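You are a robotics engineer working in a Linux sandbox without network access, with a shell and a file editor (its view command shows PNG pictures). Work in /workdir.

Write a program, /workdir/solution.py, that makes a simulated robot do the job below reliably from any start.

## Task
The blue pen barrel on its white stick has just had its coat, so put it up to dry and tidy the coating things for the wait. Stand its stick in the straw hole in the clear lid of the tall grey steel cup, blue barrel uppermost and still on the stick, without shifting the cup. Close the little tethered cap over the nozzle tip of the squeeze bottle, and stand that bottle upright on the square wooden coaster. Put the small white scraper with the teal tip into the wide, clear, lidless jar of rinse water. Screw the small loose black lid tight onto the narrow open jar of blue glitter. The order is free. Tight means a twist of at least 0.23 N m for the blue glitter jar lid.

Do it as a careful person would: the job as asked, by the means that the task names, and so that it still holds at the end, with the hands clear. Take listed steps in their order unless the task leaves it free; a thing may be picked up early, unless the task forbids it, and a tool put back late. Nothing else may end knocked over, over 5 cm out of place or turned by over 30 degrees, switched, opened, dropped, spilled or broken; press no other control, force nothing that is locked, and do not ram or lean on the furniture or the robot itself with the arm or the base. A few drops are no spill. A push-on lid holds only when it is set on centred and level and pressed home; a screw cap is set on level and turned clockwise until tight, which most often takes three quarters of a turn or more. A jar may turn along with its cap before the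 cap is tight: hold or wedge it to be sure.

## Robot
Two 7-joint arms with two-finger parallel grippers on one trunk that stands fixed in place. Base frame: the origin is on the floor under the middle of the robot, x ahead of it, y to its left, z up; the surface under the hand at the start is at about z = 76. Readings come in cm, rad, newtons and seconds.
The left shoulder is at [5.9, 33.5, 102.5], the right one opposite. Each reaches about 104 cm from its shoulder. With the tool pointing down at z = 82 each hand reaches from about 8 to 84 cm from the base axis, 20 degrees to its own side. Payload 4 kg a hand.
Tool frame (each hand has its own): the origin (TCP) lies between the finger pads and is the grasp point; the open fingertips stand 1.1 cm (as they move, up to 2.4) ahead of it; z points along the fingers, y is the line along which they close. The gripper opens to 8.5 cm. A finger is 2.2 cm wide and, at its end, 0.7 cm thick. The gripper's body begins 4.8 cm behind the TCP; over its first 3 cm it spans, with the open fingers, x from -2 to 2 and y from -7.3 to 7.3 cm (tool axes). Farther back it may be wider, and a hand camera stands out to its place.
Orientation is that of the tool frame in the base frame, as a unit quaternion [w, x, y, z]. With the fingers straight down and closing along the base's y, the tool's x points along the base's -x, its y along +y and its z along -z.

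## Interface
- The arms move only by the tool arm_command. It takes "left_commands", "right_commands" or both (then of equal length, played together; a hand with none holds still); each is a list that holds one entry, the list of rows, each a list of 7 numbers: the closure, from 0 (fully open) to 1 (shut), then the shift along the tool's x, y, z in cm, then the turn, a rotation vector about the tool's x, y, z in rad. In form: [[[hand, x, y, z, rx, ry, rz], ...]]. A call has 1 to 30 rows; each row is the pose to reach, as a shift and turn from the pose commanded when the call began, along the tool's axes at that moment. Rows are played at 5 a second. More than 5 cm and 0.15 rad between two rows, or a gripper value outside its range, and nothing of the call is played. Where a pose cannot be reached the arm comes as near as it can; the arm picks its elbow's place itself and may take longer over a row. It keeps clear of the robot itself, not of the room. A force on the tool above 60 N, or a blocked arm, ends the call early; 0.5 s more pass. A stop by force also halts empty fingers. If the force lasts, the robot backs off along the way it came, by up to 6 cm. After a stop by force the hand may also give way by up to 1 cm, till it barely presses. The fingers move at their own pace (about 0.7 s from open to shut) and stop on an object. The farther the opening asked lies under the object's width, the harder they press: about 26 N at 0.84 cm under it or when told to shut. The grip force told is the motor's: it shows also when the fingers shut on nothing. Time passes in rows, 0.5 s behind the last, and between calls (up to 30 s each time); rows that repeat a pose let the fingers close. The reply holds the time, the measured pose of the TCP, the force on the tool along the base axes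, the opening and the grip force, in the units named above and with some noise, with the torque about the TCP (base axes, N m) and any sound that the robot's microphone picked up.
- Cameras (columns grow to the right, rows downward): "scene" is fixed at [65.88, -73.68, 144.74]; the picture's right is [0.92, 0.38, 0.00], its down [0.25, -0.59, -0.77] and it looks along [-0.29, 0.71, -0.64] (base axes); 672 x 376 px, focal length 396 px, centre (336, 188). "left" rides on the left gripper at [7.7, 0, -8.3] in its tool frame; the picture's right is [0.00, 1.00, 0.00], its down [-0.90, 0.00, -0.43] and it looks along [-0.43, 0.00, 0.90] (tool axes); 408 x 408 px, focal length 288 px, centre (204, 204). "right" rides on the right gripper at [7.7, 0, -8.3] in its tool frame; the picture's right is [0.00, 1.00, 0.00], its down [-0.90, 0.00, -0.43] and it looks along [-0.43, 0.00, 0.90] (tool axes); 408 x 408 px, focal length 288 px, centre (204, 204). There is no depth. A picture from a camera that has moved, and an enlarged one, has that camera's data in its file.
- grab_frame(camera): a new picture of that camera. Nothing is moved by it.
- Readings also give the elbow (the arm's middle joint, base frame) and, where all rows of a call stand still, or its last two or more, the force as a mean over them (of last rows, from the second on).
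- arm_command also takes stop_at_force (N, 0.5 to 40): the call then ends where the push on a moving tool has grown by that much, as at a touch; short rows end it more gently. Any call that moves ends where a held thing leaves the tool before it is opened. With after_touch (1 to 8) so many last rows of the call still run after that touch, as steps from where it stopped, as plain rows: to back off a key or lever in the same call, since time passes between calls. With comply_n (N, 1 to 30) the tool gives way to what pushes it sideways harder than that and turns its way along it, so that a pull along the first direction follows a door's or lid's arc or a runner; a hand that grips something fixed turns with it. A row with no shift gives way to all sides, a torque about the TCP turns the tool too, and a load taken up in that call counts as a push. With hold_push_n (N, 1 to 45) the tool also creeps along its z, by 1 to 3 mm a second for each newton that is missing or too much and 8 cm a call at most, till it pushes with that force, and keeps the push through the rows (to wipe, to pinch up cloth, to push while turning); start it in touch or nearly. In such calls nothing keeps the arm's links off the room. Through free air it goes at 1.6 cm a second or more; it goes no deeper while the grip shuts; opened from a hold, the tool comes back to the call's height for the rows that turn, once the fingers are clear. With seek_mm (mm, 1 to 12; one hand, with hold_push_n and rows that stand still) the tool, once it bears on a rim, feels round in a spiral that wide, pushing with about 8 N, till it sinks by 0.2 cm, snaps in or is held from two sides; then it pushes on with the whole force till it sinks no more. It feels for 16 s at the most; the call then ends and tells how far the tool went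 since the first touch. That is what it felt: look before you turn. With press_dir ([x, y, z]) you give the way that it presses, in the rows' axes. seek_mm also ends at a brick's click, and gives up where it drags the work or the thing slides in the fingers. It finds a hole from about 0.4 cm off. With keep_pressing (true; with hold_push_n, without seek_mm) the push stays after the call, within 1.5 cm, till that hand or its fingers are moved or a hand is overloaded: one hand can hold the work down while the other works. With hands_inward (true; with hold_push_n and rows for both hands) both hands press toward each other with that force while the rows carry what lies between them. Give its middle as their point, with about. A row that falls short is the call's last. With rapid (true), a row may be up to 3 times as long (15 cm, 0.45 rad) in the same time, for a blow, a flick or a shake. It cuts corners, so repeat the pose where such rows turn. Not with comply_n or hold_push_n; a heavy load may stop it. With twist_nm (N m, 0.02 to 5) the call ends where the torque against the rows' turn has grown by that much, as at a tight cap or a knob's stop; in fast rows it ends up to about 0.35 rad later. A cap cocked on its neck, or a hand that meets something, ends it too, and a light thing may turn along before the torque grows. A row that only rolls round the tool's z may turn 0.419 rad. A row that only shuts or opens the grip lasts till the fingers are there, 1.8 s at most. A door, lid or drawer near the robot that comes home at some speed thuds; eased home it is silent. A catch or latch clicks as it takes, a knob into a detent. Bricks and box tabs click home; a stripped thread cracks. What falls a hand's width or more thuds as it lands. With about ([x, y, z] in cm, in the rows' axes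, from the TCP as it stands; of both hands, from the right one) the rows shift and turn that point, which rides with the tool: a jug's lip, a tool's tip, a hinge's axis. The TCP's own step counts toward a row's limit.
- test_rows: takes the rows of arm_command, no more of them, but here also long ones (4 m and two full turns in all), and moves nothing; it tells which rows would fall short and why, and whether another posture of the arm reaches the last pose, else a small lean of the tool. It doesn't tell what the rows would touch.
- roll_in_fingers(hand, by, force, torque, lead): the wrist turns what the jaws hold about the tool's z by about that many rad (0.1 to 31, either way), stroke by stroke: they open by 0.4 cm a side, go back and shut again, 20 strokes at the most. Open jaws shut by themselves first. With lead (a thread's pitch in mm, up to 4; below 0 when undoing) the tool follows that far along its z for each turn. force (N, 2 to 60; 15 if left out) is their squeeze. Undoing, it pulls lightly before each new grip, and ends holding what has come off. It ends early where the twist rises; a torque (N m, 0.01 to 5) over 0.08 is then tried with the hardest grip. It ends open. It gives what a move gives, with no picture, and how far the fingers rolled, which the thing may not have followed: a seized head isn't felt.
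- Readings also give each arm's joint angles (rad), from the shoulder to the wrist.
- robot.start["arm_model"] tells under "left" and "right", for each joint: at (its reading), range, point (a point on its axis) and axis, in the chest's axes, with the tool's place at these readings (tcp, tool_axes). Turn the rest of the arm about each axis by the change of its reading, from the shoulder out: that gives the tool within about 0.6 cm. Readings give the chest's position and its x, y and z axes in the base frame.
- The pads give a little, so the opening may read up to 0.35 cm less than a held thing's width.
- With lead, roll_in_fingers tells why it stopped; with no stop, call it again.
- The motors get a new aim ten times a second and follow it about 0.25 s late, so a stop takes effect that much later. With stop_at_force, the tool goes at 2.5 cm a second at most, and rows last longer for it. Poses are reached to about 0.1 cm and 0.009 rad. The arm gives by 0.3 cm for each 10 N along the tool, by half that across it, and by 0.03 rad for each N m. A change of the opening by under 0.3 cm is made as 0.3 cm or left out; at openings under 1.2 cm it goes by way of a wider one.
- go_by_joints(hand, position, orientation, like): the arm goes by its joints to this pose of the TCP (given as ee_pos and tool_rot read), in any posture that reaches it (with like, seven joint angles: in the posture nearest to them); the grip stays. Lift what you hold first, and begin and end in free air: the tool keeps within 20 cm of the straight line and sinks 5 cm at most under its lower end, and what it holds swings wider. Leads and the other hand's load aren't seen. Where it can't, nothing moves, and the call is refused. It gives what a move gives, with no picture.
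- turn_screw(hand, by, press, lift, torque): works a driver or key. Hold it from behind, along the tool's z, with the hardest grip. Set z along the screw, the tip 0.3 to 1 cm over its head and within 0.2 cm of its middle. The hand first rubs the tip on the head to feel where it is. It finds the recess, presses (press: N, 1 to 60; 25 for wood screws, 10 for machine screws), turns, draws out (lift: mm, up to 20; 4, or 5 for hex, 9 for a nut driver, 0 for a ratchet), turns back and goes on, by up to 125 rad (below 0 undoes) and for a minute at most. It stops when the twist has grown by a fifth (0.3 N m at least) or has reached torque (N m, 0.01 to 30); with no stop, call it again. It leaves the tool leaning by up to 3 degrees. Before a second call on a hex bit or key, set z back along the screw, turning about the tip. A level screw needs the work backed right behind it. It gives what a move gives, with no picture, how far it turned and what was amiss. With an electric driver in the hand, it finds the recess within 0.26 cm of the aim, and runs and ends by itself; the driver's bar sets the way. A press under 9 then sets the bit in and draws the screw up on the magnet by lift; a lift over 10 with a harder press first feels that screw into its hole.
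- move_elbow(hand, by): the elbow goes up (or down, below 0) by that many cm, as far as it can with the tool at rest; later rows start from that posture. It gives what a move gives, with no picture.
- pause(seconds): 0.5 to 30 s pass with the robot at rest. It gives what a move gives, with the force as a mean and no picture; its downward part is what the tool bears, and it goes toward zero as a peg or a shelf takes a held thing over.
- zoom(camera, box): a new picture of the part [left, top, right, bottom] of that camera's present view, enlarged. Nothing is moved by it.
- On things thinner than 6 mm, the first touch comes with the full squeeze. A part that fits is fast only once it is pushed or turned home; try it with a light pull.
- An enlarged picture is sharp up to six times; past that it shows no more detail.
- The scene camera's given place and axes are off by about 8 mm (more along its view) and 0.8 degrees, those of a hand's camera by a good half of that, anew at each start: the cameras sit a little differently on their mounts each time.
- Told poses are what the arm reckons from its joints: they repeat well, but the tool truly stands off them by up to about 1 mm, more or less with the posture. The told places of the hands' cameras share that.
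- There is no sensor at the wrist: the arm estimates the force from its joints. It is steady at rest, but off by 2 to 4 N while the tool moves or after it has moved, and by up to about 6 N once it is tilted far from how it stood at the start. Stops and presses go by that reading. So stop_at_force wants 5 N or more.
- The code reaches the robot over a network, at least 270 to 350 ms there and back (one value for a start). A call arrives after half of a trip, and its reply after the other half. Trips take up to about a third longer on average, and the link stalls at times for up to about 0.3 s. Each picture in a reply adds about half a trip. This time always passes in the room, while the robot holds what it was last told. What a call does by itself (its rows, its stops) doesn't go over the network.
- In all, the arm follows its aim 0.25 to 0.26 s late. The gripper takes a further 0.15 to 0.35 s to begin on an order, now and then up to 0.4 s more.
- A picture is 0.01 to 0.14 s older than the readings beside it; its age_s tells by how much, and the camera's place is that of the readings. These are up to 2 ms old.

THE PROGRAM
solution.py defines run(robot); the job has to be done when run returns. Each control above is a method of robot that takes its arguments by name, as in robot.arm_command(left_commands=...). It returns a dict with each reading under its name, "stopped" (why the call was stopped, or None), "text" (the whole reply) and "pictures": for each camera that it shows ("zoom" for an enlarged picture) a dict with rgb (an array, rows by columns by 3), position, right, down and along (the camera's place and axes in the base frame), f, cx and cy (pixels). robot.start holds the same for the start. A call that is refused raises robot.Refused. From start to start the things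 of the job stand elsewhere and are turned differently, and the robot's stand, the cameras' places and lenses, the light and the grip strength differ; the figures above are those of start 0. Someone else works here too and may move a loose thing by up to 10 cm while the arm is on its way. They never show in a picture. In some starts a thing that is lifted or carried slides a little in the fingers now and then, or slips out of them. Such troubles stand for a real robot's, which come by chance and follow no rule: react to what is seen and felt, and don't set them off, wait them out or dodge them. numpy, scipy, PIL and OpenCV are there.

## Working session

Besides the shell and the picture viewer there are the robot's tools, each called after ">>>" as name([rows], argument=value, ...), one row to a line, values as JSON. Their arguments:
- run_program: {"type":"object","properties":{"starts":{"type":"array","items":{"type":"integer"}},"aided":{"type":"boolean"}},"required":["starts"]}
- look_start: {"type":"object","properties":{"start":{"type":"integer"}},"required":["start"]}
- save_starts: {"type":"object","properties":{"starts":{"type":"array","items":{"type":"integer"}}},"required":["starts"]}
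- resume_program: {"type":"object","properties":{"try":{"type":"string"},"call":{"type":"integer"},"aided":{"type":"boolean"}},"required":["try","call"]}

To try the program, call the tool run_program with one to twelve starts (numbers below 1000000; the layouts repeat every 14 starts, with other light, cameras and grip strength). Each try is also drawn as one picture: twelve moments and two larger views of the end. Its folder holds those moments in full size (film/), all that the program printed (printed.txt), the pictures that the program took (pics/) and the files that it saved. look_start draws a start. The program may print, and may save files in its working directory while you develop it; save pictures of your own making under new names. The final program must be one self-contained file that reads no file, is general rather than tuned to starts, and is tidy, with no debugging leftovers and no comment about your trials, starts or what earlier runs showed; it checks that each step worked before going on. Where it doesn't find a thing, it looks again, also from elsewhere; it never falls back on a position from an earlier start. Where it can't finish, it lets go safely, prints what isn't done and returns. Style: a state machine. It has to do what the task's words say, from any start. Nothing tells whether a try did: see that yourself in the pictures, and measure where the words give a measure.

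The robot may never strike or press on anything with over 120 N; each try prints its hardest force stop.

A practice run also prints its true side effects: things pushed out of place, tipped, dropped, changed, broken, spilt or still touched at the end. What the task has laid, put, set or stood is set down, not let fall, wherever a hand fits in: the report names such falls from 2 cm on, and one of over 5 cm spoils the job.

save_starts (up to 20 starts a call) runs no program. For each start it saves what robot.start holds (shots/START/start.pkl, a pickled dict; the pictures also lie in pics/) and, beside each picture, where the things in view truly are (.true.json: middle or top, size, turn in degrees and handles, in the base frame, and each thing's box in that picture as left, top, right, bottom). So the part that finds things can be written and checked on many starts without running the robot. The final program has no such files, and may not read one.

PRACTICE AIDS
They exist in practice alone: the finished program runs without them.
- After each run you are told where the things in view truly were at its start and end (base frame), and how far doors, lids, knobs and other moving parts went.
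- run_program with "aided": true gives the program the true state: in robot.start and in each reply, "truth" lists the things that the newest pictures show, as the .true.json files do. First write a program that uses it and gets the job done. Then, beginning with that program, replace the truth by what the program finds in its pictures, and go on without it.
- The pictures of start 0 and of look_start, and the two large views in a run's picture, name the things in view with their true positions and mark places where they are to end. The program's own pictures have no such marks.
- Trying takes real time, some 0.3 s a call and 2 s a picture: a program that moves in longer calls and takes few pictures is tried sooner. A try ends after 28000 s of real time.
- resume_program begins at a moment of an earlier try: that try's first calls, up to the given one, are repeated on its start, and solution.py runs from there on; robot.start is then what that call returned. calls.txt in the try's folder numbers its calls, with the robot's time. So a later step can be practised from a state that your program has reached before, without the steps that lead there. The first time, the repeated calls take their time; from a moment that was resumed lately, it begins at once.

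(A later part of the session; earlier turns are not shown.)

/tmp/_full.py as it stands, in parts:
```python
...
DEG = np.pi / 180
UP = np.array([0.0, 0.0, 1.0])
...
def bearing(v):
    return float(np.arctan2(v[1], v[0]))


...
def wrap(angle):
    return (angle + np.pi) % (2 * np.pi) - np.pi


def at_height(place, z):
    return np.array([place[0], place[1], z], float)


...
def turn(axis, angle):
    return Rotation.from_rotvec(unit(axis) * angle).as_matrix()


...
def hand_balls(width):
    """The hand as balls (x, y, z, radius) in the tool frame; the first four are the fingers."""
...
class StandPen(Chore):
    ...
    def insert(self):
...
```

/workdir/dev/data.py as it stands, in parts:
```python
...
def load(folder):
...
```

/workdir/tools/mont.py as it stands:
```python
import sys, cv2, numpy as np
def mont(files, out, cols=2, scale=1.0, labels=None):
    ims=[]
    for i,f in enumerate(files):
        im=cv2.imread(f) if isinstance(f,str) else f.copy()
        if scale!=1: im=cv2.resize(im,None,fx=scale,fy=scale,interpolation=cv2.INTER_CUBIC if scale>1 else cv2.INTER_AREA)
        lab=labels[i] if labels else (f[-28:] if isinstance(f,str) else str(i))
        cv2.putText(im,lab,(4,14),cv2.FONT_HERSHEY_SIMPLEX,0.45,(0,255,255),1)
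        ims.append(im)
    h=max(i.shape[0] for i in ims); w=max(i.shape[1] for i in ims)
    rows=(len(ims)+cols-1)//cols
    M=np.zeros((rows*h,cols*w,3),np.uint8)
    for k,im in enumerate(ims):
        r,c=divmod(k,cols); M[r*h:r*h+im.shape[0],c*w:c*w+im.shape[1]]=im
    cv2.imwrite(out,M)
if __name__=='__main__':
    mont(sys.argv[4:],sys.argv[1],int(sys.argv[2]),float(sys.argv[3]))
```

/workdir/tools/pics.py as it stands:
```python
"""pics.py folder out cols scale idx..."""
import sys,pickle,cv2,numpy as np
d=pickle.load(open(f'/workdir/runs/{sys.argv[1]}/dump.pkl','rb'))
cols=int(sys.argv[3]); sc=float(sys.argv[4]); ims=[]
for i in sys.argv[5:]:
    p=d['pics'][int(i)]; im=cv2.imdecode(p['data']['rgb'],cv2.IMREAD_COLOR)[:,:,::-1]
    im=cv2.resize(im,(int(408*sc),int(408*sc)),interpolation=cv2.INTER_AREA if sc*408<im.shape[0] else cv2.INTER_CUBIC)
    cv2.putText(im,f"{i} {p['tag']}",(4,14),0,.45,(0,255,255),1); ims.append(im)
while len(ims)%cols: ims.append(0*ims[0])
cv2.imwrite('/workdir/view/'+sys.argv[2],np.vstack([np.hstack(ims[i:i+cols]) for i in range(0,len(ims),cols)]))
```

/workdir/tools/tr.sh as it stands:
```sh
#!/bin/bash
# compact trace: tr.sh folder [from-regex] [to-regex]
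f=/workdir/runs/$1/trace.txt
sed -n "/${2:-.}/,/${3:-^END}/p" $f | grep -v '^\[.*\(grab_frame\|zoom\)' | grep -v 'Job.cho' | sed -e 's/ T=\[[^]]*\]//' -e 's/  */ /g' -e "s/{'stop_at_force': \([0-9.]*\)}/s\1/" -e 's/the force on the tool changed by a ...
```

>>> run_program(starts=[0,3,4,5], aided=true)

```text
start 0: the program ran to its end; ended at 700 s after 237 calls; force stops 0; side effects: none; picture: runs/010_start0/film.png
truly, at the start (base frame, cm): bottle tip cap middle [60.4, -3.1, 94.4], turned to 72.0 degrees (shut 0.0, open 100.0); squeeze bottle middle [59.0, -5.4, 84.2], turned -107.0 degrees; wooden coaster middle [70.9, 13.1, 76.5], turned 70.0 degrees; silicone scraper middle [24.2, -12.6, 76.5], turned 53.0 degrees; rinse water jar middle [29.5, 31.0, 80.5], turned -160.0 degrees; blue glitter jar middle [37.7, 14.6, 79.7], turned 123.0 degrees; pen stick middle [55.0, -28.2, 76.7], turned 127.0 degrees; drying cup straw hole top [43.0, -10.0, 83.9], turned -90.0 degrees; clear cup lid middle [43.0, -9.6, 93.2], turned -90.0 degrees; crumpled paper scrap middle [40.2, -8.9, 89.0], turned -51.0 degrees; crumpled paper scrap middle [41.8, -13.0, 88.6], turned -119.0 degrees; crumpled paper scrap middle [41.8, -7.4, 89.1], turned 116.0 degrees; crumpled paper scrap middle [44.3, -12.9, 88.7], turned -26.0 degrees; crumpled paper scrap middle [44.3, -7.1, 88.7], turned -142.0 degrees; crumpled paper scrap middle [43.1, -13.2, 87.3], turned 100.0 degrees; crumpled paper scrap middle [42.8, -6.8, 87.6], turned 100.0 degrees
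truly, at the end (base frame, cm): bottle tip cap middle [71.3, 13.5, 96.2], turned to -0.0 degrees (shut 0.0, open 100.0); squeeze bottle middle [71.1, 13.2, 85.0], turned -107.0 degrees; wooden coaster middle [70.9, 13.1, 76.5], turned 70.0 degrees; silicone scraper middle [29.5, 31.1, 81.2], turned -8.0 degrees; rinse water jar middle [29.5, 31.0, 80.5], turned -160.0 degrees; blue glitter jar middle [37.4, 14.4, 79.7], turned 123.0 degrees; pen stick middle [43.0, -10.3, 93.3], turned -150.0 degrees; tumbler middle [57.0, -56.9, 85.8], turned -83.0 degrees; left turner arm middle [55.2, -42.1, 85.8], turned to 0.0 degrees (shut 0.0, open 360.0); top-coated pen barrel middle [43.1, -10.7, 106.3], turned -150.0 degrees; right turner arm middle [64.9, -55.9, 85.8], turned to -0.0 degrees (shut 0.0, open 360.0)
truly, parts that move: bottle tip cap turns from 0 (shut) to 100 (open) degrees: 72 at the start, 0 to 72 on the way, -0 at the end; left turner arm turns from 0 (shut) to 360 (open) degrees: 0 at the start, 0 to 0 on the way, 0 at the end; stand pole slides from 0 (shut) to 130 (open) mm: 0.1 at the start, 0.1 to 0.1 on the way, 0.1 at the end; stand twist clutch turns from 0 (shut) to 90 (open) degrees: 0 at the start, 0 to 0 on the way, 0 at the end; phone holder turns from 0 (shut) to 80 (open) degrees: 0 at the start, 0 to 0 on the way, 0 at the end; heat gun button slides from 0 (shut) to 2 (open) mm: -0 at the start, -0 to -0 on the way, -0 at the end; phone holder jaw slides from 0 (shut) to 28 (open) mm: -0 at the start, -0 to -0 on the way, -0 at the end; right turner arm turns from 0 (shut) to 360 (open) degrees: -0 at the start, -0 to -0 on the way, -0 at the end
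Trouble in 'tighten' (screw the black lid tight onto the glitter jar): the fingers missed the lid on the jar
Done: put the scraper into the jar of rinse water
Done: screw the black lid tight onto the glitter jar
Done: close the tip cap of the squeeze bottle
Done: stand the squeeze bottle on the coaster
Done: stand the pen's stick in the straw hole of the cup
clock 699.6 calls 237 pics 62

start 3: the program ran to its end; ended at 789 s after 274 calls; force stops 0; side effects: none; picture: runs/010_start3/film.png
truly, at the start (base frame, cm): bottle tip cap middle [67.6, -11.7, 94.4], turned to 72.0 degrees (shut 0.0, open 100.0); squeeze bottle middle [69.8, -10.1, 84.2], turned 49.0 degrees; wooden coaster middle [66.1, 9.1, 76.5], turned 97.0 degrees; silicone scraper middle [31.3, 8.0, 76.5], turned 26.0 degrees; rinse water jar middle [22.7, 31.3, 80.5], turned 179.0 degrees; blue glitter jar middle [34.3, -9.8, 79.7], turned -91.0 degrees; pen stick middle [55.0, -28.2, 76.7], turned 127.0 degrees; drying cup straw hole top [43.0, -10.0, 83.9], turned -90.0 degrees; clear cup lid middle [43.0, -9.6, 93.2], turned -90.0 degrees; crumpled paper scrap middle [41.8, -13.0, 88.6], turned -119.0 degrees; crumpled paper scrap middle [44.3, -12.9, 88.7], turned -26.0 degrees; crumpled paper scrap middle [39.9, -11.0, 89.0], turned -7.0 degrees; crumpled paper scrap middle [40.2, -8.9, 89.0], turned -51.0 degrees; crumpled paper scrap middle [41.8, -7.4, 89.1], turned 116.0 degrees; crumpled paper scrap middle [45.2, -12.3, 87.2], turned 175.0 degrees; crumpled paper scrap middle [44.3, -7.1, 88.7], turned -142.0 degrees
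truly, at the end (base frame, cm): bottle tip cap middle [65.9, 9.1, 96.2], turned to -0.0 degrees (shut 0.0, open 100.0); squeeze bottle middle [66.2, 9.3, 85.0], turned 50.0 degrees; wooden coaster middle [66.1, 9.1, 76.5], turned 97.0 degrees; silicone scraper middle [22.9, 32.1, 81.4], turned -48.0 degrees; rinse water jar middle [22.7, 31.3, 80.5], turned 179.0 degrees; blue glitter jar middle [34.3, -9.9, 79.7], turned -92.0 degrees; pen stick middle [43.1, -10.3, 93.3], turned -151.0 degrees; tumbler middle [57.0, -56.9, 85.8], turned -83.0 degrees; left turner arm middle [55.2, -42.1, 85.8], turned to 0.0 degrees (shut 0.0, open 360.0); top-coated pen barrel middle [43.2, -10.6, 106.3], turned -151.0 degrees; right turner arm middle [64.9, -55.9, 85.8], turned to -0.0 degrees (shut 0.0, open 360.0)
truly, parts that move: bottle tip cap turns from 0 (shut) to 100 (open) degrees: 72 at the start, 0 to 72 on the way, -0 at the end; left turner arm turns from 0 (shut) to 360 (open) degrees: 0 at the start, 0 to 0 on the way, 0 at the end; right turner arm turns from 0 (shut) to 360 (open) degrees: -0 at the start, -0 to -0 on the way, -0 at the end; stand pole slides from 0 (shut) to 130 (open) mm: 0.1 at the start, 0.1 to 0.1 on the way, 0.1 at the end; stand twist clutch turns from 0 (shut) to 90 (open) degrees: 0 at the start, 0 to 0 on the way, 0 at the end; phone holder turns from 0 (shut) to 80 (open) degrees: 0 at the start, 0 to 0 on the way, 0 at the end; phone holder jaw slides from 0 (shut) to 28 (open) mm: -0 at the start, -0 to -0 on the way, -0 at the end; heat gun button slides from 0 (shut) to 2 (open) mm: -0 at the start, -0 to -0 on the way, -0 at the end
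Trouble in 'find' (stand the squeeze bottle on the coaster): no headway in state 'find'
Done: put the scraper into the jar of rinse water
Done: screw the black lid tight onto the glitter jar
Done: close the tip cap of the squeeze bottle
Done: stand the squeeze bottle on the coaster
Done: stand the pen's stick in the straw hole of the cup
clock 789.2 calls 274 pics 81

start 4: the program ran to its end; ended at 1361 s after 466 calls; force stops 0; side effects: none; picture: runs/010_start4/film.png
truly, at the start (base frame, cm): bottle tip cap middle [75.2, 15.5, 94.4], turned to 72.0 degrees (shut 0.0, open 100.0); squeeze bottle middle [74.0, 13.1, 84.2], turned -103.0 degrees; wooden coaster middle [61.5, -4.9, 76.5], turned 125.0 degrees; silicone scraper middle [44.7, 10.7, 76.5], turned 18.0 degrees; rinse water jar middle [41.5, 37.0, 80.5], turned 159.0 degrees; blue glitter jar middle [30.6, 0.9, 79.7], turned -167.0 degrees; pen stick middle [55.0, -28.2, 76.7], turned 127.0 degrees; drying cup straw hole top [43.0, -10.0, 83.9], turned -90.0 degrees; clear cup lid middle [43.0, -9.6, 93.2], turned -90.0 degrees; crumpled paper scrap middle [39.9, -11.0, 89.0], turned -7.0 degrees; crumpled paper scrap middle [40.2, -8.9, 89.0], turned -51.0 degrees; crumpled paper scrap middle [41.8, -7.4, 89.1], turned 116.0 degrees; crumpled paper scrap middle [41.8, -13.0, 88.6], turned -119.0 degrees; crumpled paper scrap middle [44.3, -7.1, 88.7], turned -142.0 degrees; crumpled paper scrap middle [44.3, -12.9, 88.7], turned -26.0 degrees; crumpled paper scrap middle [42.8, -6.8, 87.6], turned 100.0 degrees
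truly, at the end (base frame, cm): bottle tip cap middle [61.9, -4.8, 96.2], turned to -0.0 degrees (shut 0.0, open 100.0); squeeze bottle middle [61.5, -4.9, 85.0], turned -143.0 degrees; wooden coaster middle [61.5, -4.9, 76.5], turned 125.0 degrees; silicone scraper middle [41.7, 37.1, 81.3], turned -78.0 degrees; rinse water jar middle [41.5, 37.0, 80.5], turned 159.0 degrees; blue glitter jar middle [30.2, 0.9, 79.7], turned -163.0 degrees; pen stick middle [42.9, -10.3, 93.3], turned -150.0 degrees; tumbler middle [57.0, -56.9, 85.8], turned -83.0 degrees; left turner arm middle [55.2, -42.1, 85.8], turned to 0.0 degrees (shut 0.0, open 360.0); top-coated pen barrel middle [42.9, -10.3, 106.3], turned -150.0 degrees; right turner arm middle [64.9, -55.9, 85.8], turned to -0.0 degrees (shut 0.0, open 360.0)
truly, parts that move: bottle tip cap turns from 0 (shut) to 100 (open) degrees: 72 at the start, -0 to 72 on the way, -0 at the end; left turner arm turns from 0 (shut) to 360 (open) degrees: 0 at the start, 0 to 0 on the way, 0 at the end; right turner arm turns from 0 (shut) to 360 (open) degrees: -0 at the start, -0 to -0 on the way, -0 at the end; heat gun button slides from 0 (shut) to 2 (open) mm: -0 at the start, -0 to -0 on the way, -0 at the end; stand pole slides from 0 (shut) to 130 (open) mm: 0.1 at the start, 0.1 to 0.1 on the way, 0.1 at the end; stand twist clutch turns from 0 (shut) to 90 (open) degrees: 0 at the start, 0 to 0 on the way, 0 at the end; phone holder turns from 0 (shut) to 80 (open) degrees: 0 at the start, 0 to 0 on the way, 0 at the end; phone holder jaw slides from 0 (shut) to 28 (open) mm: -0 at the start, -0 to -0 on the way, -0 at the end
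Trouble in 'seat' (screw the black lid tight onto the glitter jar): the left hand did not get through: stopped in row 4 (left hand): the force on the tool changed by as much as was asked (hand on the other arm); the commanded pose now lies on the row's line, as far along as the tool got
Trouble in 'seat' (screw the black lid tight onto the glitter jar): the left hand did not get through: stopped in row 4 (left hand): the force on the tool changed by as much as was asked (hand on the other arm); the commanded pose now lies on the row's line, as far along as the tool got
Trouble in 'tighten' (screw the black lid tight onto the glitter jar): the fingers missed the lid on the jar
Trouble in 'tighten' (screw the black lid tight onto the glitter jar): the fingers missed the lid on the jar
Trouble in 'tighten' (screw the black lid tight onto the glitter jar): the lid does not get tight
Done: put the scraper into the jar of rinse water
NOT DONE: screw the black lid tight onto the glitter jar
Done: close the tip cap of the squeeze bottle
Done: stand the squeeze bottle on the coaster
Done: stand the pen's stick in the straw hole of the cup
clock 1360.7 calls 466 pics 126

start 5: the program ran to its end; ended at 699 s after 237 calls; force stops 0; side effects: none; picture: runs/010_start5/film.png
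truly, at the start (base frame, cm): bottle tip cap middle [65.1, -5.4, 94.4], turned to 72.0 degrees (shut 0.0, open 100.0); squeeze bottle middle [63.6, -7.7, 84.2], turned -110.0 degrees; wooden coaster middle [63.9, 12.1, 76.5], turned -21.0 degrees; silicone scraper middle [42.2, 10.3, 76.5], turned 78.0 degrees; rinse water jar middle [28.2, 42.2, 80.5], turned -27.0 degrees; blue glitter jar middle [30.2, -6.2, 79.7], turned -164.0 degrees; pen stick middle [55.0, -28.2, 76.7], turned 127.0 degrees; drying cup straw hole top [43.0, -10.0, 83.9], turned -90.0 degrees; clear cup lid middle [43.0, -9.6, 93.2], turned -90.0 degrees; crumpled paper scrap middle [44.3, -12.9, 88.7], turned -26.0 degrees; crumpled paper scrap middle [39.9, -11.0, 89.0], turned -7.0 degrees; crumpled paper scrap middle [41.8, -13.0, 88.6], turned -119.0 degrees; crumpled paper scrap middle [40.2, -8.9, 89.0], turned -51.0 degrees; crumpled paper scrap middle [41.8, -7.4, 89.1], turned 116.0 degrees; crumpled paper scrap middle [44.3, -7.1, 88.7], turned -142.0 degrees; crumpled paper scrap middle [40.5, -12.0, 87.6], turned -124.0 degrees
truly, at the end (base frame, cm): bottle tip cap middle [64.3, 12.3, 96.2], turned to -0.0 degrees (shut 0.0, open 100.0); squeeze bottle middle [64.2, 11.9, 85.0], turned -90.0 degrees; wooden coaster middle [63.9, 12.1, 76.5], turned -21.0 degrees; silicone scraper middle [28.5, 42.7, 81.3], turned -43.0 degrees; rinse water jar middle [28.2, 42.2, 80.5], turned -27.0 degrees; blue glitter jar middle [30.3, -5.9, 79.7], turned -164.0 degrees; pen stick middle [42.9, -10.1, 93.3], turned -149.0 degrees; tumbler middle [57.0, -56.9, 85.8], turned -83.0 degrees; left turner arm middle [55.2, -42.1, 85.8], turned to 0.0 degrees (shut 0.0, open 360.0); top-coated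 pen barrel middle [42.9, -10.1, 106.3], turned -149.0 degrees; right turner arm middle [64.9, -55.9, 85.8], turned to -0.0 degrees (shut 0.0, open 360.0)
truly, parts that move: bottle tip cap turns from 0 (shut) to 100 (open) degrees: 72 at the start, 0 to 72 on the way, -0 at the end; left turner arm turns from 0 (shut) to 360 (open) degrees: 0 at the start, 0 to 0 on the way, 0 at the end; right turner arm turns from 0 (shut) to 360 (open) degrees: -0 at the start, -0 to -0 on the way, -0 at the end; stand pole slides from 0 (shut) to 130 (open) mm: 0.1 at the start, 0.1 to 0.1 on the way, 0.1 at the end; stand twist clutch turns from 0 (shut) to 90 (open) degrees: 0 at the start, 0 to 0 on the way, 0 at the end; heat gun button slides from 0 (shut) to 2 (open) mm: -0 at the start, -0 to -0 on the way, -0 at the end
Trouble in 'tighten' (screw the black lid tight onto the glitter jar): the fingers missed the lid on the jar
Done: put the scraper into the jar of rinse water
Done: screw the black lid tight onto the glitter jar
Done: close the tip cap of the squeeze bottle
Done: stand the squeeze bottle on the coaster
Done: stand the pen's stick in the straw hole of the cup
clock 698.5 calls 237 pics 60
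```

```bash
cd /workdir; cat > tools/tq.sh <<'EOF'
#!/bin/bash
# like tr.sh but with torque z
f=/workdir/runs/$1/trace.txt
sed -n "/${2:-.}/,/${3:-^END}/p" $f | grep -v '^\[.*\(grab_frame\|zoom\)' | grep -v 'Job.cho' | sed -e 's/  */ /g' -e 's/\[ /[/g' -e 's/ \]/]/g' -e 's/ T=\[[^]]* \([^] ]*\)\]/ Tz=\1/' -e "s/{'stop_at_force': \([0-9.]*\)}/s\1/" -e 's/the force on the tool changed by as much as was asked/FORCE/' -e 's/ cpu=[0-9]*//' -e 's/ [0-9.]*s$//' -e "s/{'twist_nm': \([0-9.]*\)}/TW/" -e 's/ t=[0-9.]*//' -e 's/ arm / /' | cut -c1-170
EOF
chmod +x tools/tq.sh; tools/tq.sh 010_start0 CloseGlitterJar.seat 'Job.survey'; tools/tq.sh 010_start3 CloseGlitterJar.seat 'CloseGlitterJar.check' | grep -v 'w=6.4'
```

```text
== CloseGlitterJar.seat
[82] l p=[37.79 14.56 87.18] F=[2.3 0.2 1.5] Tz=0.05 w=4.76 gf=26.4 s12 
 ~~ r jar lid:[37.7, 14.5, 85.4] y-113.0 t0
 fit black lid0 pics=[27, 28] 0.44 at [37.75 14.55 84.78] err=[0.05 0.05]
 fit black lid0 pics=[27, 28] 0.53 at [37.52 14.44 84.97] err=[-0.18 -0.06]
[85] l p=[37.82 14.57 86.48] F=[2.4 0.1 2.3] Tz=0.04 w=4.76 gf=26.0 s12 
 ~~ r jar lid:[37.7, 14.5, 84.8] y-113.0 t0
[86] l p=[37.79 14.63 85.16] F=[1.9 -0.4 1.7] Tz=0. w=4.76 gf=25.6 s5.5 ['stopped in row 17 (left hand): FORCE (hand on the other arm)']
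 ~~ r jar lid:[37.7, 14.5, 83.4] y-112.0 t0
== CloseGlitterJar.tighten
[87] l p=[37.8 14.58 85.21] F=[3.2 -0.2 1.5] Tz=-0.03 w=6.44 gf=0.0 
[88] l p=[37.79 14.66 85.05] F=[2.3 -0.9 4.2] Tz=-0.02 w=6.48 gf=0.8 s12 
[89] l p=[37.82 14.64 85.06] F=[2.4 -0.2 3.4] Tz=-0.11 w=4.76 gf=25.7 
[90] l p=[37.87 14.54 84.96] F=[2.8 -2.9 2.7] Tz=0.23 w=4.76 gf=25.9 TW 
[91] l p=[37.9 14.55 84.97] F=[2.9 1.1 0.7] Tz=-0.02 w=6.44 gf=0.1 
[92] l p=[37.78 14.9 84.88] F=[2.3 3.1 1.1] Tz=-0.26 w=6.48 gf=0.5 s12 
[93] l p=[37.84 14.78 84.97] F=[3.1 -0.1 4.2] Tz=-0.19 w=4.76 gf=25.7 
[94] l p=[37.87 14.58 84.9] F=[3.4 -2.4 3.8] Tz=0.11 w=4.76 gf=25.9 TW 
[95] l p=[37.98 14.58 84.96] F=[2.1 1.7 1.2] Tz=-0.01 w=6.44 gf=0.0 
[96] l p=[37.61 15.1 84.76] F=[1.4 2.3 1.1] Tz=-0.05 w=6.48 gf=0.7 s12 
[97] l p=[37.49 15.02 84.9] F=[-0.9 3.6 4.9] Tz=-0.35 w=6.0 gf=26.3 
!! TROUBLE the fingers missed the lid on the jar
== Job.recover
[98] l p=[37.44 15.07 84.93] F=[-0.2 -0.1 0.9] Tz=0.03 w=8.24 gf=0.0 
 ~~ itter jar:[37.6, 14.6, 79.8] y123.0 t2
 ~~ r jar lid:[37.5, 14.6, 83.3] y123.0 t2
[99] l p=[37.94 14.46 90.8] F=[0. -0.3 -1.2] Tz=0.03 w=8.24 gf=0.1 
[100] go_ l p=[29.97 50.06 112.08] F=[1.6 1.1 -0.1] Tz=0.08 w=8.24 gf=0.1 dq=0.04 
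[101] r p=[37.02 14.32 79.54] F=[0.8 -0.1 0.4] Tz=0.21 w=6.12 gf=0.0 
 ~~ itter jar:[37.7, 14.6, 79.7] y124.0 t0
 ~~ r jar lid:[37.7, 14.6, 83.3] y123.0 t0
[102] r p=[35.72 13.82 90.82] F=[0.1 0.6 0.5] Tz=-0.02 w=6.12 gf=0.2 
[103] go_ r p=[50.47 -19.16 106.06] F=[1.3 1.4 1.3] Tz=-0.16 w=6.12 gf=0.1 dq=0.05 
[104] go_ r p=[38.77 -41.81 111.04] F=[1.9 2.4 -0.4] Tz=-0.13 w=6.12 gf=0.0 dq=0.03 
[105] go_ r p=[29.97 -49.96 112.] F=[2.3 1.4 1.5] Tz=-0.1 w=6.12 gf=0.0 dq=0.02 
== Job.survey
== CloseGlitterJar.seat
[69] l p=[30.33 -9.93 87.11] F=[1.2 0.1 -0.5] Tz=0.18 w=4.72 gf=36.8 s12 
 ~~ r jar lid:[30.2, -9.9, 85.5] y139.0 t0
 fit black lid0 pics=[23, 24] 0.37 at [30.23 -9.91 84.79] err=[0.03 -0.01]
 fit black lid0 pics=[23, 24] 0.44 at [30.54 -9.83 84.3] err=[0.34 0.07]
[72] l p=[30.34 -9.9 86.62] F=[0.7 -0.9 -1.2] Tz=-0.01 w=4.72 gf=36.4 s12 
 ~~ r jar lid:[30.2, -9.9, 85.0] y139.0 t0
[73] l p=[30.36 -9.92 85.04] F=[-0.5 -0.5 0.4] Tz=-0.01 w=4.72 gf=36.8 s5.5 ['stopped in row 20 (left hand): FORCE']
 ~~ r jar lid:[30.2, -9.9, 83.4] y139.0 t0
== CloseGlitterJar.tighten
[76] l p=[30.35 -9.92 84.91] F=[0.5 -0.3 -0.5] Tz=0.01 w=4.72 gf=38.8 
[77] l p=[30.33 -9.96 84.83] F=[-0.9 -2.7 -0.8] Tz=0. w=4.72 gf=38.7 TW 
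[80] l p=[30.34 -9.91 84.91] F=[0. -1.1 -2.3] Tz=0.05 w=4.63 gf=39.0 
[81] l p=[30.33 -9.93 84.86] F=[-1.4 -2.5 -1.3] Tz=0.09 w=4.63 gf=38.9 TW 
[84] l p=[30.34 -9.93 84.98] F=[0.6 -0.1 -1.2] Tz=-0.03 w=4.63 gf=39.2 
[85] l p=[30.31 -9.95 84.92] F=[-1.1 -2.4 -1.6] Tz=0.17 w=4.63 gf=38.9 TW 
[88] l p=[30.32 -9.91 84.92] F=[-2.3 0.6 -0.2] Tz=-0.12 w=4.68 gf=38.1 
[89] l p=[30.28 -9.99 84.85] F=[-2. -1.1 -0.9] Tz=0.02 w=4.68 gf=39.0 TW ['stopped in row 12 (left hand): the torque grew by the amount asked']
 ~~ r jar lid:[30.2, -9.9, 83.1] y-112.0 t0
[92] l p=[30.35 -9.91 84.97] F=[-2. 0.9 -0.8] Tz=-0.05 w=4.68 gf=39.3 
[93] l p=[30.33 -9.91 84.96] F=[-0.9 -0.3 -1.2] Tz=-0.13 w=4.68 gf=38.7 TW ['stopped in row 3 (left hand): the torque grew by the amount asked']
== CloseGlitterJar.release
[94] l p=[30.34 -9.99 85.02] F=[-0.9 -1.5 0.2] Tz=-0.08 w=6.53 gf=0.0 
[98] r p=[33.5 -9.46 80.07] F=[1.4 1.5 3.1] Tz=0.07 w=4.0 gf=37.1 s12 
 ~~ itter jar:[34.3, -9.9, 79.8] y-92.0 t0
 ~~ r jar lid:[34.3, -9.8, 83.1] y-121.0 t0
[99] r p=[33.48 -9.46 80.07] F=[1. 1.3 2.6] Tz=0.08 w=5.83 gf=0.1 
[100] r p=[32.16 -8.71 91.27] F=[0.7 1.8 1.3] Tz=0.04 w=5.83 gf=0.1 
== CloseGlitterJar.check
```

```bash
cd /workdir && for s in 4 5; do tools/tq.sh 010_start$s CloseGlitterJar.seat 'CloseGlitterJar.check' | grep -v 'pics=8' | grep -v ' go_ ' | grep -E 'TW|other arm|TROUBLE|jar lid|itter jar:|r p=.* gf=[2-4][0-9]|CloseGlitterJar.(seat|tigh)' | head -60; echo; done
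cat > dev/t_near.py <<'EOF'
import sys; sys.path.insert(0,'/workdir/dev')
from data import *
for f in sys.argv[1:]:
    P,d=load(f)
    for i,p in enumerate(P):
        if p.tag=='CloseGlitterJar.seat' and P[i-1].tag!=p.tag:
            H=p.hands; lid=max(H,key=lambda k:H[k][0][2]); hol=min(H,key=lambda k:H[k][0][2])
            pl,Rl,_=H[lid]; ph,Rh,wh=H[hol]; out=[]
            for roll,w in ((0,4.7),(0,6.4),(-32,6.4),(-64,6.4)):
                a=hand_balls(w); b=hand_balls(wh); A=a[:,:3]@(turn(UP,roll*DEG)@Rl).T+at_height(pl,85); B=b[:,:3]@Rh.T+ph
                D=np.linalg.norm(A[:,None]-B,axis=2)-a[:,3:]-b[:,3]; k=np.unravel_index(D.argmin(),D.shape); out.append(f'{D.min():.1f}{tuple(map(int,k))}')
            print(f,i,hol,'az',round(bearing(Rh[:,2])/DEG),'pitch',round(np.arcsin(-Rh[2,2])/DEG),'flip',Rh[2,0]<0,'rel',round(wrap(bearing(Rl[:,0])-bearing(Rh[:,2]))/DEG),*out)
EOF
python3 dev/t_near.py 010_start0 010_start3 010_start4 010_start5 009_start2
```

```text
== CloseGlitterJar.seat
 ~~ r jar lid:[30.6, 0.9, 85.4] y-73.0 t0
[69] l p=[30.39 0.9 86.92] F=[2.4 -0.7 0.1] Tz=-0.11 w=4.76 gf=41.6 s12 ['stopped in row 4 (left hand): FORCE (hand on the other arm)']
 ~~ itter jar:[30.3, 0.9, 79.8] y-166.0 t2
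 ~~ r jar lid:[31.0, 1.0, 85.4] y-74.0 t22
!! TROUBLE the left hand did not get through: stopped in row 4 (left hand): FORCE (hand on the other arm); the commanded pose now lies on the row's line, as far along as 
 ~~ r jar lid:[30.6, 0.8, 89.3] y-73.0 t1
 ~~ r jar lid:[44.0, 19.9, 89.1] y-90.0 t0
 ~~ r jar lid:[44.0, 19.8, 77.3] y-90.0 t0
 ~~ r jar lid:[44.1, 19.8, 76.6] y-90.0 t0
 ~~ itter jar:[30.4, 0.9, 79.7] y-166.0 t0
[112] r p=[29.83 1.27 79.53] F=[0.2 -0.1 -0.2] Tz=-0.01 w=3.89 gf=41.3 
 ~~ r jar lid:[44.1, 19.8, 89.2] y-90.0 t0
 ~~ r jar lid:[30.5, 0.9, 89.2] y-73.0 t0
== CloseGlitterJar.seat
 ~~ r jar lid:[30.7, 1.0, 85.4] y-73.0 t0
 ~~ itter jar:[30.2, 1.0, 79.8] y-165.0 t2
 ~~ r jar lid:[31.0, 0.9, 85.1] y-74.0 t22
!! TROUBLE the left hand did not get through: stopped in row 4 (left hand): FORCE (hand on the other arm); the commanded pose now lies on the row's line, as far along as 
 ~~ r jar lid:[30.5, 0.9, 89.2] y-73.0 t0
 ~~ r jar lid:[44.1, 19.8, 89.1] y-90.0 t0
 ~~ r jar lid:[44.1, 19.8, 77.3] y-90.0 t0
 ~~ r jar lid:[44.2, 19.7, 76.6] y-90.0 t0
 ~~ itter jar:[30.3, 1.0, 79.7] y-165.0 t0
[240] r p=[29.65 1.19 79.58] F=[-0.8 -1.4 0.5] Tz=0.22 w=3.95 gf=41.7 
 ~~ r jar lid:[44.2, 19.8, 89.1] y-90.0 t0
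 ~~ r jar lid:[30.4, 1.0, 89.2] y-168.0 t0
== CloseGlitterJar.seat
 ~~ r jar lid:[30.4, 1.0, 85.4] y-168.0 t0
 ~~ itter jar:[30.0, 1.0, 79.8] y-164.0 t1
 ~~ r jar lid:[30.7, 1.1, 85.7] y-169.0 t24
[254] l p=[29.94 0.67 87.1] F=[3.5 -1.2 0.] Tz=0.15 w=4.65 gf=41.2 s5.5 ['stopped in row 8 (left hand): FORCE (hand on the other arm)']
 ~~ r jar lid:[32.4, 1.2, 84.7] y-164.0 t23
== CloseGlitterJar.seat
 ~~ r jar lid:[30.6, 0.9, 85.8] y-165.0 t24
 ~~ r jar lid:[31.0, 1.1, 85.5] y-165.0 t1
 ~~ r jar lid:[31.0, 1.2, 84.1] y-165.0 t1
== CloseGlitterJar.tighten
 ~~ r jar lid:[40.0, 2.2, 76.6] y7.0 t180
!! TROUBLE the fingers missed the lid on the jar
[301] r p=[29.5 1.32 79.47] F=[1.7 -0.8 -0.1] Tz=-0.01 w=3.89 gf=41.5 
 ~~ r jar lid:[39.9, 2.2, 89.1] y7.0 t180
 ~~ r jar lid:[30.4, 1.0, 89.3] y-51.0 t180
== CloseGlitterJar.seat
 ~~ r jar lid:[30.4, 1.1, 85.4] y-51.0 t180
 ~~ r jar lid:[30.4, 1.0, 84.9] y-51.0 t180
 ~~ r jar lid:[30.4, 1.0, 84.1] y-51.0 t180
 ~~ r jar lid:[30.2, 0.4, 84.1] y-52.0 t180
== CloseGlitterJar.seat
 ~~ r jar lid:[30.2, 1.2, 85.0] y-52.0 t179
 ~~ r jar lid:[31.0, 1.0, 86.1] y-54.0 t156
[321] l p=[30.02 0.81 87.] F=[2.6 -0.8 -0.5] Tz=0. w=4.73 gf=41.0 s5.5 ['stopped in row 9 (left hand): FORCE (hand on the other arm)']
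 ~~ r jar lid:[30.9, 0.9, 85.6] y-54.0 t156
 ~~ r jar lid:[32.3, 1.4, 84.7] y-51.0 t157
== CloseGlitterJar.tighten
 ~~ r jar lid:[35.0, 6.1, 77.1] y-109.0 t169
 ~~ r jar lid:[34.9, 6.1, 76.6] y-100.0 t180
 ~~ itter jar:[29.4, 1.0, 79.8] y-164.0 t2
!! TROUBLE the fingers missed the lid on the jar
 ~~ itter jar:[29.8, 1.1, 79.9] y-164.0 t6

== CloseGlitterJar.seat
 ~~ r jar lid:[30.0, -6.2, 85.4] y147.0 t0
 ~~ r jar lid:[30.0, -6.1, 84.9] y147.0 t0
[75] l p=[30.18 -6.1 85.26] F=[-0.6 -0.9 3.7] Tz=0.2 w=4.76 gf=32.0 s5.5 ['stopped in row 18 (left hand): FORCE (hand on the other arm)']
 ~~ r jar lid:[30.1, -6.1, 83.4] y147.0 t1
== CloseGlitterJar.tighten
[79] l p=[30.24 -6.19 85.04] F=[3.1 -2.4 4.6] Tz=0.17 w=4.76 gf=32.0 TW 
[83] l p=[30.2 -6.15 84.95] F=[0.1 -3.1 3.7] Tz=0.33 w=4.76 gf=31.5 TW 
!! TROUBLE the fingers missed the lid on the jar
 ~~ itter jar:[30.1, -6.1, 79.8] y-163.0 t2
 ~~ itter jar:[30.2, -6.1, 79.7] y-162.0 t0
== CloseGlitterJar.tighten
[126] r p=[30.02 -6.12 85.09] F=[-0.2 -2.6 2.1] Tz=0.22 w=4.76 gf=31.8 
[127] r p=[30.02 -6.1 85.04] F=[-0.5 -2.1 2.5] Tz=0.15 w=4.76 gf=31.3 TW 
[130] r p=[30.13 -6.06 85.04] F=[-1.8 -2.2 4.7] Tz=-0.04 w=4.76 gf=32.2 
[131] r p=[30.11 -6.03 84.97] F=[-2.8 -3.2 3.2] Tz=0.34 w=4.76 gf=32.1 TW 
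 ~~ r jar lid:[30.3, -6.0, 83.1] y-109.0 t0
[134] r p=[30.23 -6.07 84.96] F=[-3.8 -3.6 4.3] Tz=-0.21 w=4.76 gf=32.1 
[135] r p=[30.22 -6.08 84.96] F=[0.1 1. -1.5] Tz=-0.34 w=4.76 gf=32.2 TW ['stopped in row 3 (right hand): the torque grew by the amount asked']
[138] r p=[30.18 -6.08 84.99] F=[-0.4 -1.3 3.6] Tz=-0.12 w=4.68 gf=31.6 
[139] r p=[30.2 -6.06 84.97] F=[0.7 0.3 -0.7] Tz=-0.43 w=4.68 gf=31.7 TW ['stopped in row 3 (right hand): the torque grew by the amount asked']

010_start0 27 right az 20 pitch 42 flip True rel -148 0.7(0, 4) 0.6(0, 10) 0.7(22, 17) 0.6(1, 11)
010_start3 23 right az -30 pitch 36 flip True rel -138 0.7(0, 4) 0.5(0, 4) 1.3(0, 4) 0.7(1, 5)
010_start4 23 right az -30 pitch 42 flip True rel 32 0.7(1, 4) 0.5(1, 10) 1.1(21, 21) 0.5(0, 11)
010_start4 39 right az -30 pitch 42 flip True rel 32 0.7(1, 4) 0.6(1, 4) 1.2(21, 21) 0.7(0, 11)
010_start4 76 right az -20 pitch 42 flip True rel 32 0.7(11, 21) 0.5(1, 10) 1.1(21, 21) 0.5(0, 5)
010_start4 94 right az -30 pitch 42 flip True rel 32 0.7(1, 4) 0.6(1, 10) 1.2(21, 21) 0.6(0, 11)
010_start4 112 right az -20 pitch 36 flip True rel 32 0.6(1, 4) 0.4(1, 4) 1.6(21, 21) 0.4(0, 5)
010_start5 23 right az -20 pitch 42 flip True rel -148 0.8(0, 10) 0.6(0, 10) 0.8(22, 17) 0.6(1, 11)
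009_start2 23 right az -20 pitch 17 flip False rel 32 1.2(1, 3) 1.2(1, 5) 1.4(21, 22) 1.2(0, 4)
```

```bash
cd /workdir && for s in 0 3 4 5; do awk '/^==/{tag=$2} /fit/ && (tag ~ /aim|seat/){split($0,a,"] "); split(a[2],b," "); printf "%s:%s ", substr($2,1,4), b[1]} END{print ""}' runs/010_start$s/trace.txt; done; tools/tq.sh 010_start3 ShelveBottle.find Job.recover | grep -E 'fit bottle|==' | head -16;  python3 tools/pics.py 010_start4 a.png 4 1.0 23 24 76 77 94 95 $(grep -A6 'ShelveBottle.aim' runs/010_start4/trace.txt | grep -o '#[0-9]*' | tr -d '#' | head -1) $(grep -A6 'StandPen.aim' runs/010_start4/trace.txt | grep -o '#[0-9]*' | tr -d '#' | head -1)
```

```text
wate:0.68 wate:0.68 scra:0.96 scra:0.99 blac:0.44 blac:0.53 coas:0.84 coas:0.84 bott:0.40 bott:0.42 cup0:0.67 cup0:0.67 pen0:0.70 pen0:0.74 
wate:0.58 wate:0.58 scra:0.96 scra:1.02 blac:0.37 blac:0.44 coas:0.81 coas:0.81 bott:0.46 bott:0.47 cup0:0.61 cup0:0.61 pen0:0.66 pen0:0.70 cup0:0.61 cup0:0.61 pen0:0.68 pen0:0.74 cup0:0.61 cup0:0.61 pen0:0.62 pen0:0.73 cup0:0.58 cup0:0.58 pen0:0.56 pen0:0.75 
wate:0.65 wate:0.65 scra:1.02 scra:1.05 blac:0.28 blac:0.39 blac:0.30 blac:0.41 coas:0.84 coas:0.84 bott:0.43 bott:0.44 cup0:0.64 cup0:0.64 pen0:0.69 pen0:0.78 blac:0.30 blac:0.41 blac:0.25 blac:0.39 blac:0.00 blac:0.34 blac:0.26 blac:0.39 blac:0.34 blac:0.41 blac:0.34 blac:0.41 blac:0.28 blac:0.42 
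wate:0.70 wate:0.70 scra:0.97 scra:1.07 blac:0.41 blac:0.45 coas:0.81 coas:0.81 bott:0.39 bott:0.41 cup0:0.65 cup0:0.65 pen0:0.62 pen0:0.74 cup0:0.65 cup0:0.65 pen0:0.53 pen0:0.72 
== ShelveBottle.find
 fit bottle0 pics=[35] 0.48 at [70.06 -10.23 76.] err=[0.26 -0.13]
 fit bottle0 pics=[35] 0.48 at [70.07 -10.23 76.] err=[0.27 -0.13]
== ShelveBottle.pick
 fit bottle0 pics=[36] 0.52 at [69.84 -10.17 76.] err=[0.04 -0.07]
 fit bottle0 pics=[36] 0.52 at [69.84 -10.18 76.] err=[0.04 -0.08]
 fit bottle0 pics=[37] 0.31 UNSURE at [70.56 -9.67 76.] err=[0.76 0.43]
 fit bottle0 pics=[37] 0.33 UNSURE at [70.83 -9.69 76.] err=[1.03 0.41]
== ShelveBottle.find
 fit bottle0 pics=[39] 0.52 at [69.99 -10.21 76.] err=[0.19 -0.11]
 fit bottle0 pics=[39] 0.52 at [70.01 -10.2 76.] err=[0.21 -0.1]
== ShelveBottle.pick
 fit bottle0 pics=[40] 0.51 at [69.8 -10.2 76.] err=[0. -0.1]
 fit bottle0 pics=[40] 0.51 at [69.81 -10.2 76.] err=[0.01 -0.1]
 fit bottle0 pics=[41] 0.33 UNSURE at [70.61 -9.75 76.] err=[0.81 0.35]
 fit bottle0 pics=[41] 0.34 UNSURE at [70.8 -9.69 76.] err=[1. 0.41]
```

View /workdir/view/a.png

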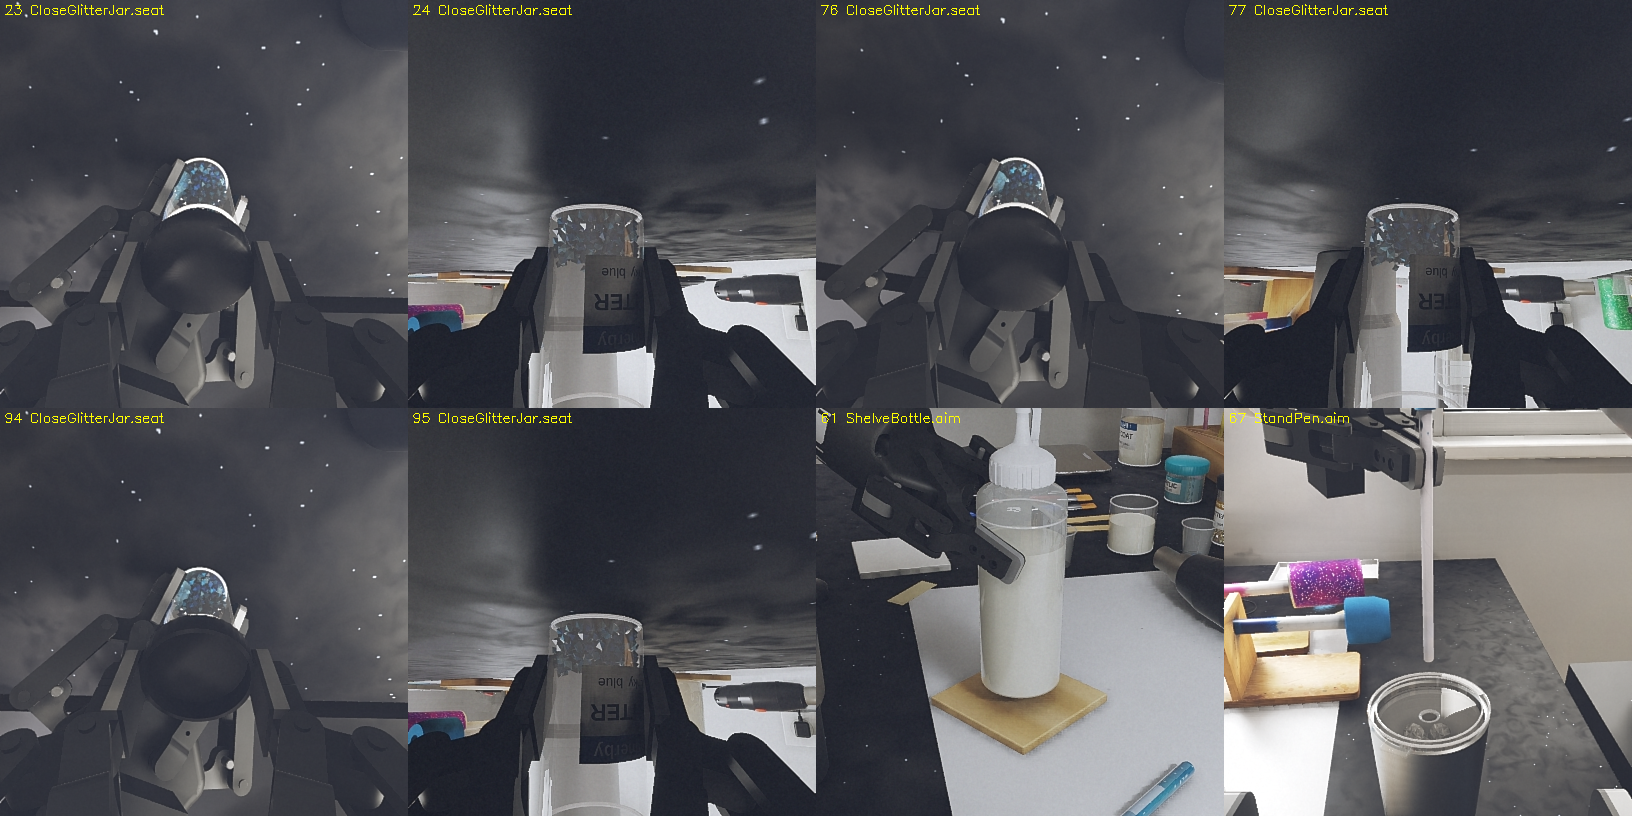

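```bash
cd /workdir && tools/tq.sh 010_start3 StandPen.carry StandPen.check | grep -v ' go_ ' | uniq; grep -h seek_mm runs/010_start4/trace.txt | sed -e 's/.*seek_mm.: 7} //' | cut -c1-260
```

```text
== StandPen.carry
 ~~ pen stick:[41.9, -19.8, 111.0] y-165.0 t19
 ~~ pen stick:[43.0, -10.1, 107.7] y-150.0 t1
== StandPen.aim
 fit cup0 pics=[72, 73] 0.61 at [42.92 -10.13 76.] err=[-0.08 -0.13]
 fit pen0 pics=[72, 73] 0.66 at [42.96 -10.18 110.73] err=[1.56 -2.85] da=-12
 fit pen0 pics=[72, 73] 0.70 at [42.86 -10.08 110.65] err=[1.46 -2.76] da=6
== StandPen.insert
[244] r p=[43.97 -11.97 107.72] F=[4. -0.5 1.4] Tz=0.77 w=0.68 gf=12.7 s12 
 ~~ pen stick:[42.9, -10.1, 104.2] y-150.0 t1
[245] r p=[43.99 -11.98 106.03] F=[3.3 1.1 2.2] Tz=0.79 w=0.68 gf=12.9 s5.5 ['stopped in row 8 (right hand): FORCE']
 ~~ pen stick:[43.0, -10.1, 102.5] y-150.0 t1
[246] r p=[44. -11.98 111.33] F=[3.3 -1.2 0.1] Tz=0.66 w=0.68 gf=13.0 
 ~~ pen stick:[43.0, -10.1, 107.8] y-150.0 t1
== StandPen.aim
 fit cup0 pics=[74, 75] 0.61 at [43.08 -10.1 76.] err=[0.08 -0.1]
 fit cup0 pics=[74, 75] 0.61 at [43.07 -10.11 76.] err=[0.07 -0.11]
 fit pen0 pics=[74, 75] 0.68 at [42.98 -10.21 110.82] err=[1.58 -2.88] da=20
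 fit pen0 pics=[74, 75] 0.74 at [42.85 -10.11 111.15] err=[1.45 -2.78] da=18
== StandPen.insert
[251] r p=[44.08 -12. 107.68] F=[3.1 -0.1 1.2] Tz=0.88 w=0.68 gf=12.9 s12 
 ~~ pen stick:[43.1, -10.2, 104.1] y-150.0 t2
[252] r p=[44.05 -11.99 106.04] F=[2.5 0.7 2.] Tz=0.68 w=0.68 gf=13.0 s5.5 ['stopped in row 8 (right hand): FORCE']
 ~~ pen stick:[43.0, -10.2, 102.5] y-150.0 t2
[253] r p=[44.13 -11.96 111.26] F=[3.9 -0.1 -0.6] Tz=0.73 w=0.68 gf=13.0 
 ~~ pen stick:[43.2, -10.2, 107.7] y-150.0 t2
== StandPen.aim
 fit cup0 pics=[76, 77] 0.61 at [43.07 -10.12 76.] err=[0.07 -0.12]
 fit pen0 pics=[76, 77] 0.62 at [43.11 -10.18 110.78] err=[1.61 -2.85] da=11
 fit pen0 pics=[76, 77] 0.73 at [43.03 -10.12 111.24] err=[1.53 -2.8] da=11
== StandPen.insert
[258] r p=[44.18 -12. 107.68] F=[3.3 -0.1 0.1] Tz=0.77 w=0.68 gf=13.4 s12 
 ~~ pen stick:[43.2, -10.2, 104.1] y-150.0 t2
[259] r p=[44.17 -11.98 106.03] F=[3.9 -0.1 1.1] Tz=0.93 w=0.68 gf=13.3 s5.5 ['stopped in row 8 (right hand): FORCE']
 ~~ pen stick:[43.2, -10.2, 102.5] y-151.0 t2
[260] r p=[44.14 -12. 111.24] F=[2.9 -0.4 1.2] Tz=0.5 w=0.68 gf=12.8 
 ~~ pen stick:[43.2, -10.2, 107.7] y-151.0 t2
== StandPen.aim
 fit cup0 pics=[78, 79] 0.58 at [43.02 -10.19 76.] err=[0.02 -0.19]
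 fit cup0 pics=[78, 79] 0.58 at [43.03 -10.2 76.] err=[0.03 -0.2]
 fit pen0 pics=[78, 79] 0.56 UNSURE at [43.1 -10.22 110.78] err=[1.46 -2.82] da=10
 fit pen0 pics=[78, 79] 0.75 at [43.02 -9.97 111.09] err=[1.37 -2.57] da=-2
== StandPen.insert
[265] r p=[44.18 -12.26 107.26] F=[2.6 -0.4 1.2] Tz=0.73 w=0.68 gf=13.3 s12 
 ~~ pen stick:[43.1, -10.3, 103.9] y-151.0 t1
[266] r p=[44.17 -12.23 98.38] F=[4.2 0.4 1.6] Tz=0.94 w=0.68 gf=12.9 s5.5 
 ~~ pen stick:[43.1, -10.3, 95.0] y-151.0 t1
[267] r p=[44.12 -12.21 96.11] F=[3.2 -0.9 4.1] Tz=0.73 w=0.68 gf=13.6 s5.5 
 ~~ pen stick:[43.1, -10.2, 92.7] y-151.0 t1
[268] r p=[44.12 -12.22 95.93] F=[3.3 -0.5 1.] Tz=0.79 w=1.48 gf=0.0 
 ~~ pen stick:[43.1, -10.3, 93.3] y-151.0 t2
[269] r p=[44.12 -12.23 95.93] F=[3. -0.5 0.9] Tz=0.75 w=5.47 gf=0.1 
[270] r p=[47.5 -18.31 97.77] F=[3. -0.7 -1.] Tz=0.63 w=5.47 gf=0.0 
== StandPen.check
['the left tool went since the first touch: [1.34, 0.31, -0.08]']
['the left tool went since the first touch: [-0.25, -0.61, 0.0]']
['the left tool went since the first touch: [0.97, 0.42, -0.07]']
['the left tool went since the first touch: [0.65, -0.06, -0.01]']
['the left tool went since the first touch: [-0.08, -0.63, 0.0]']
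```

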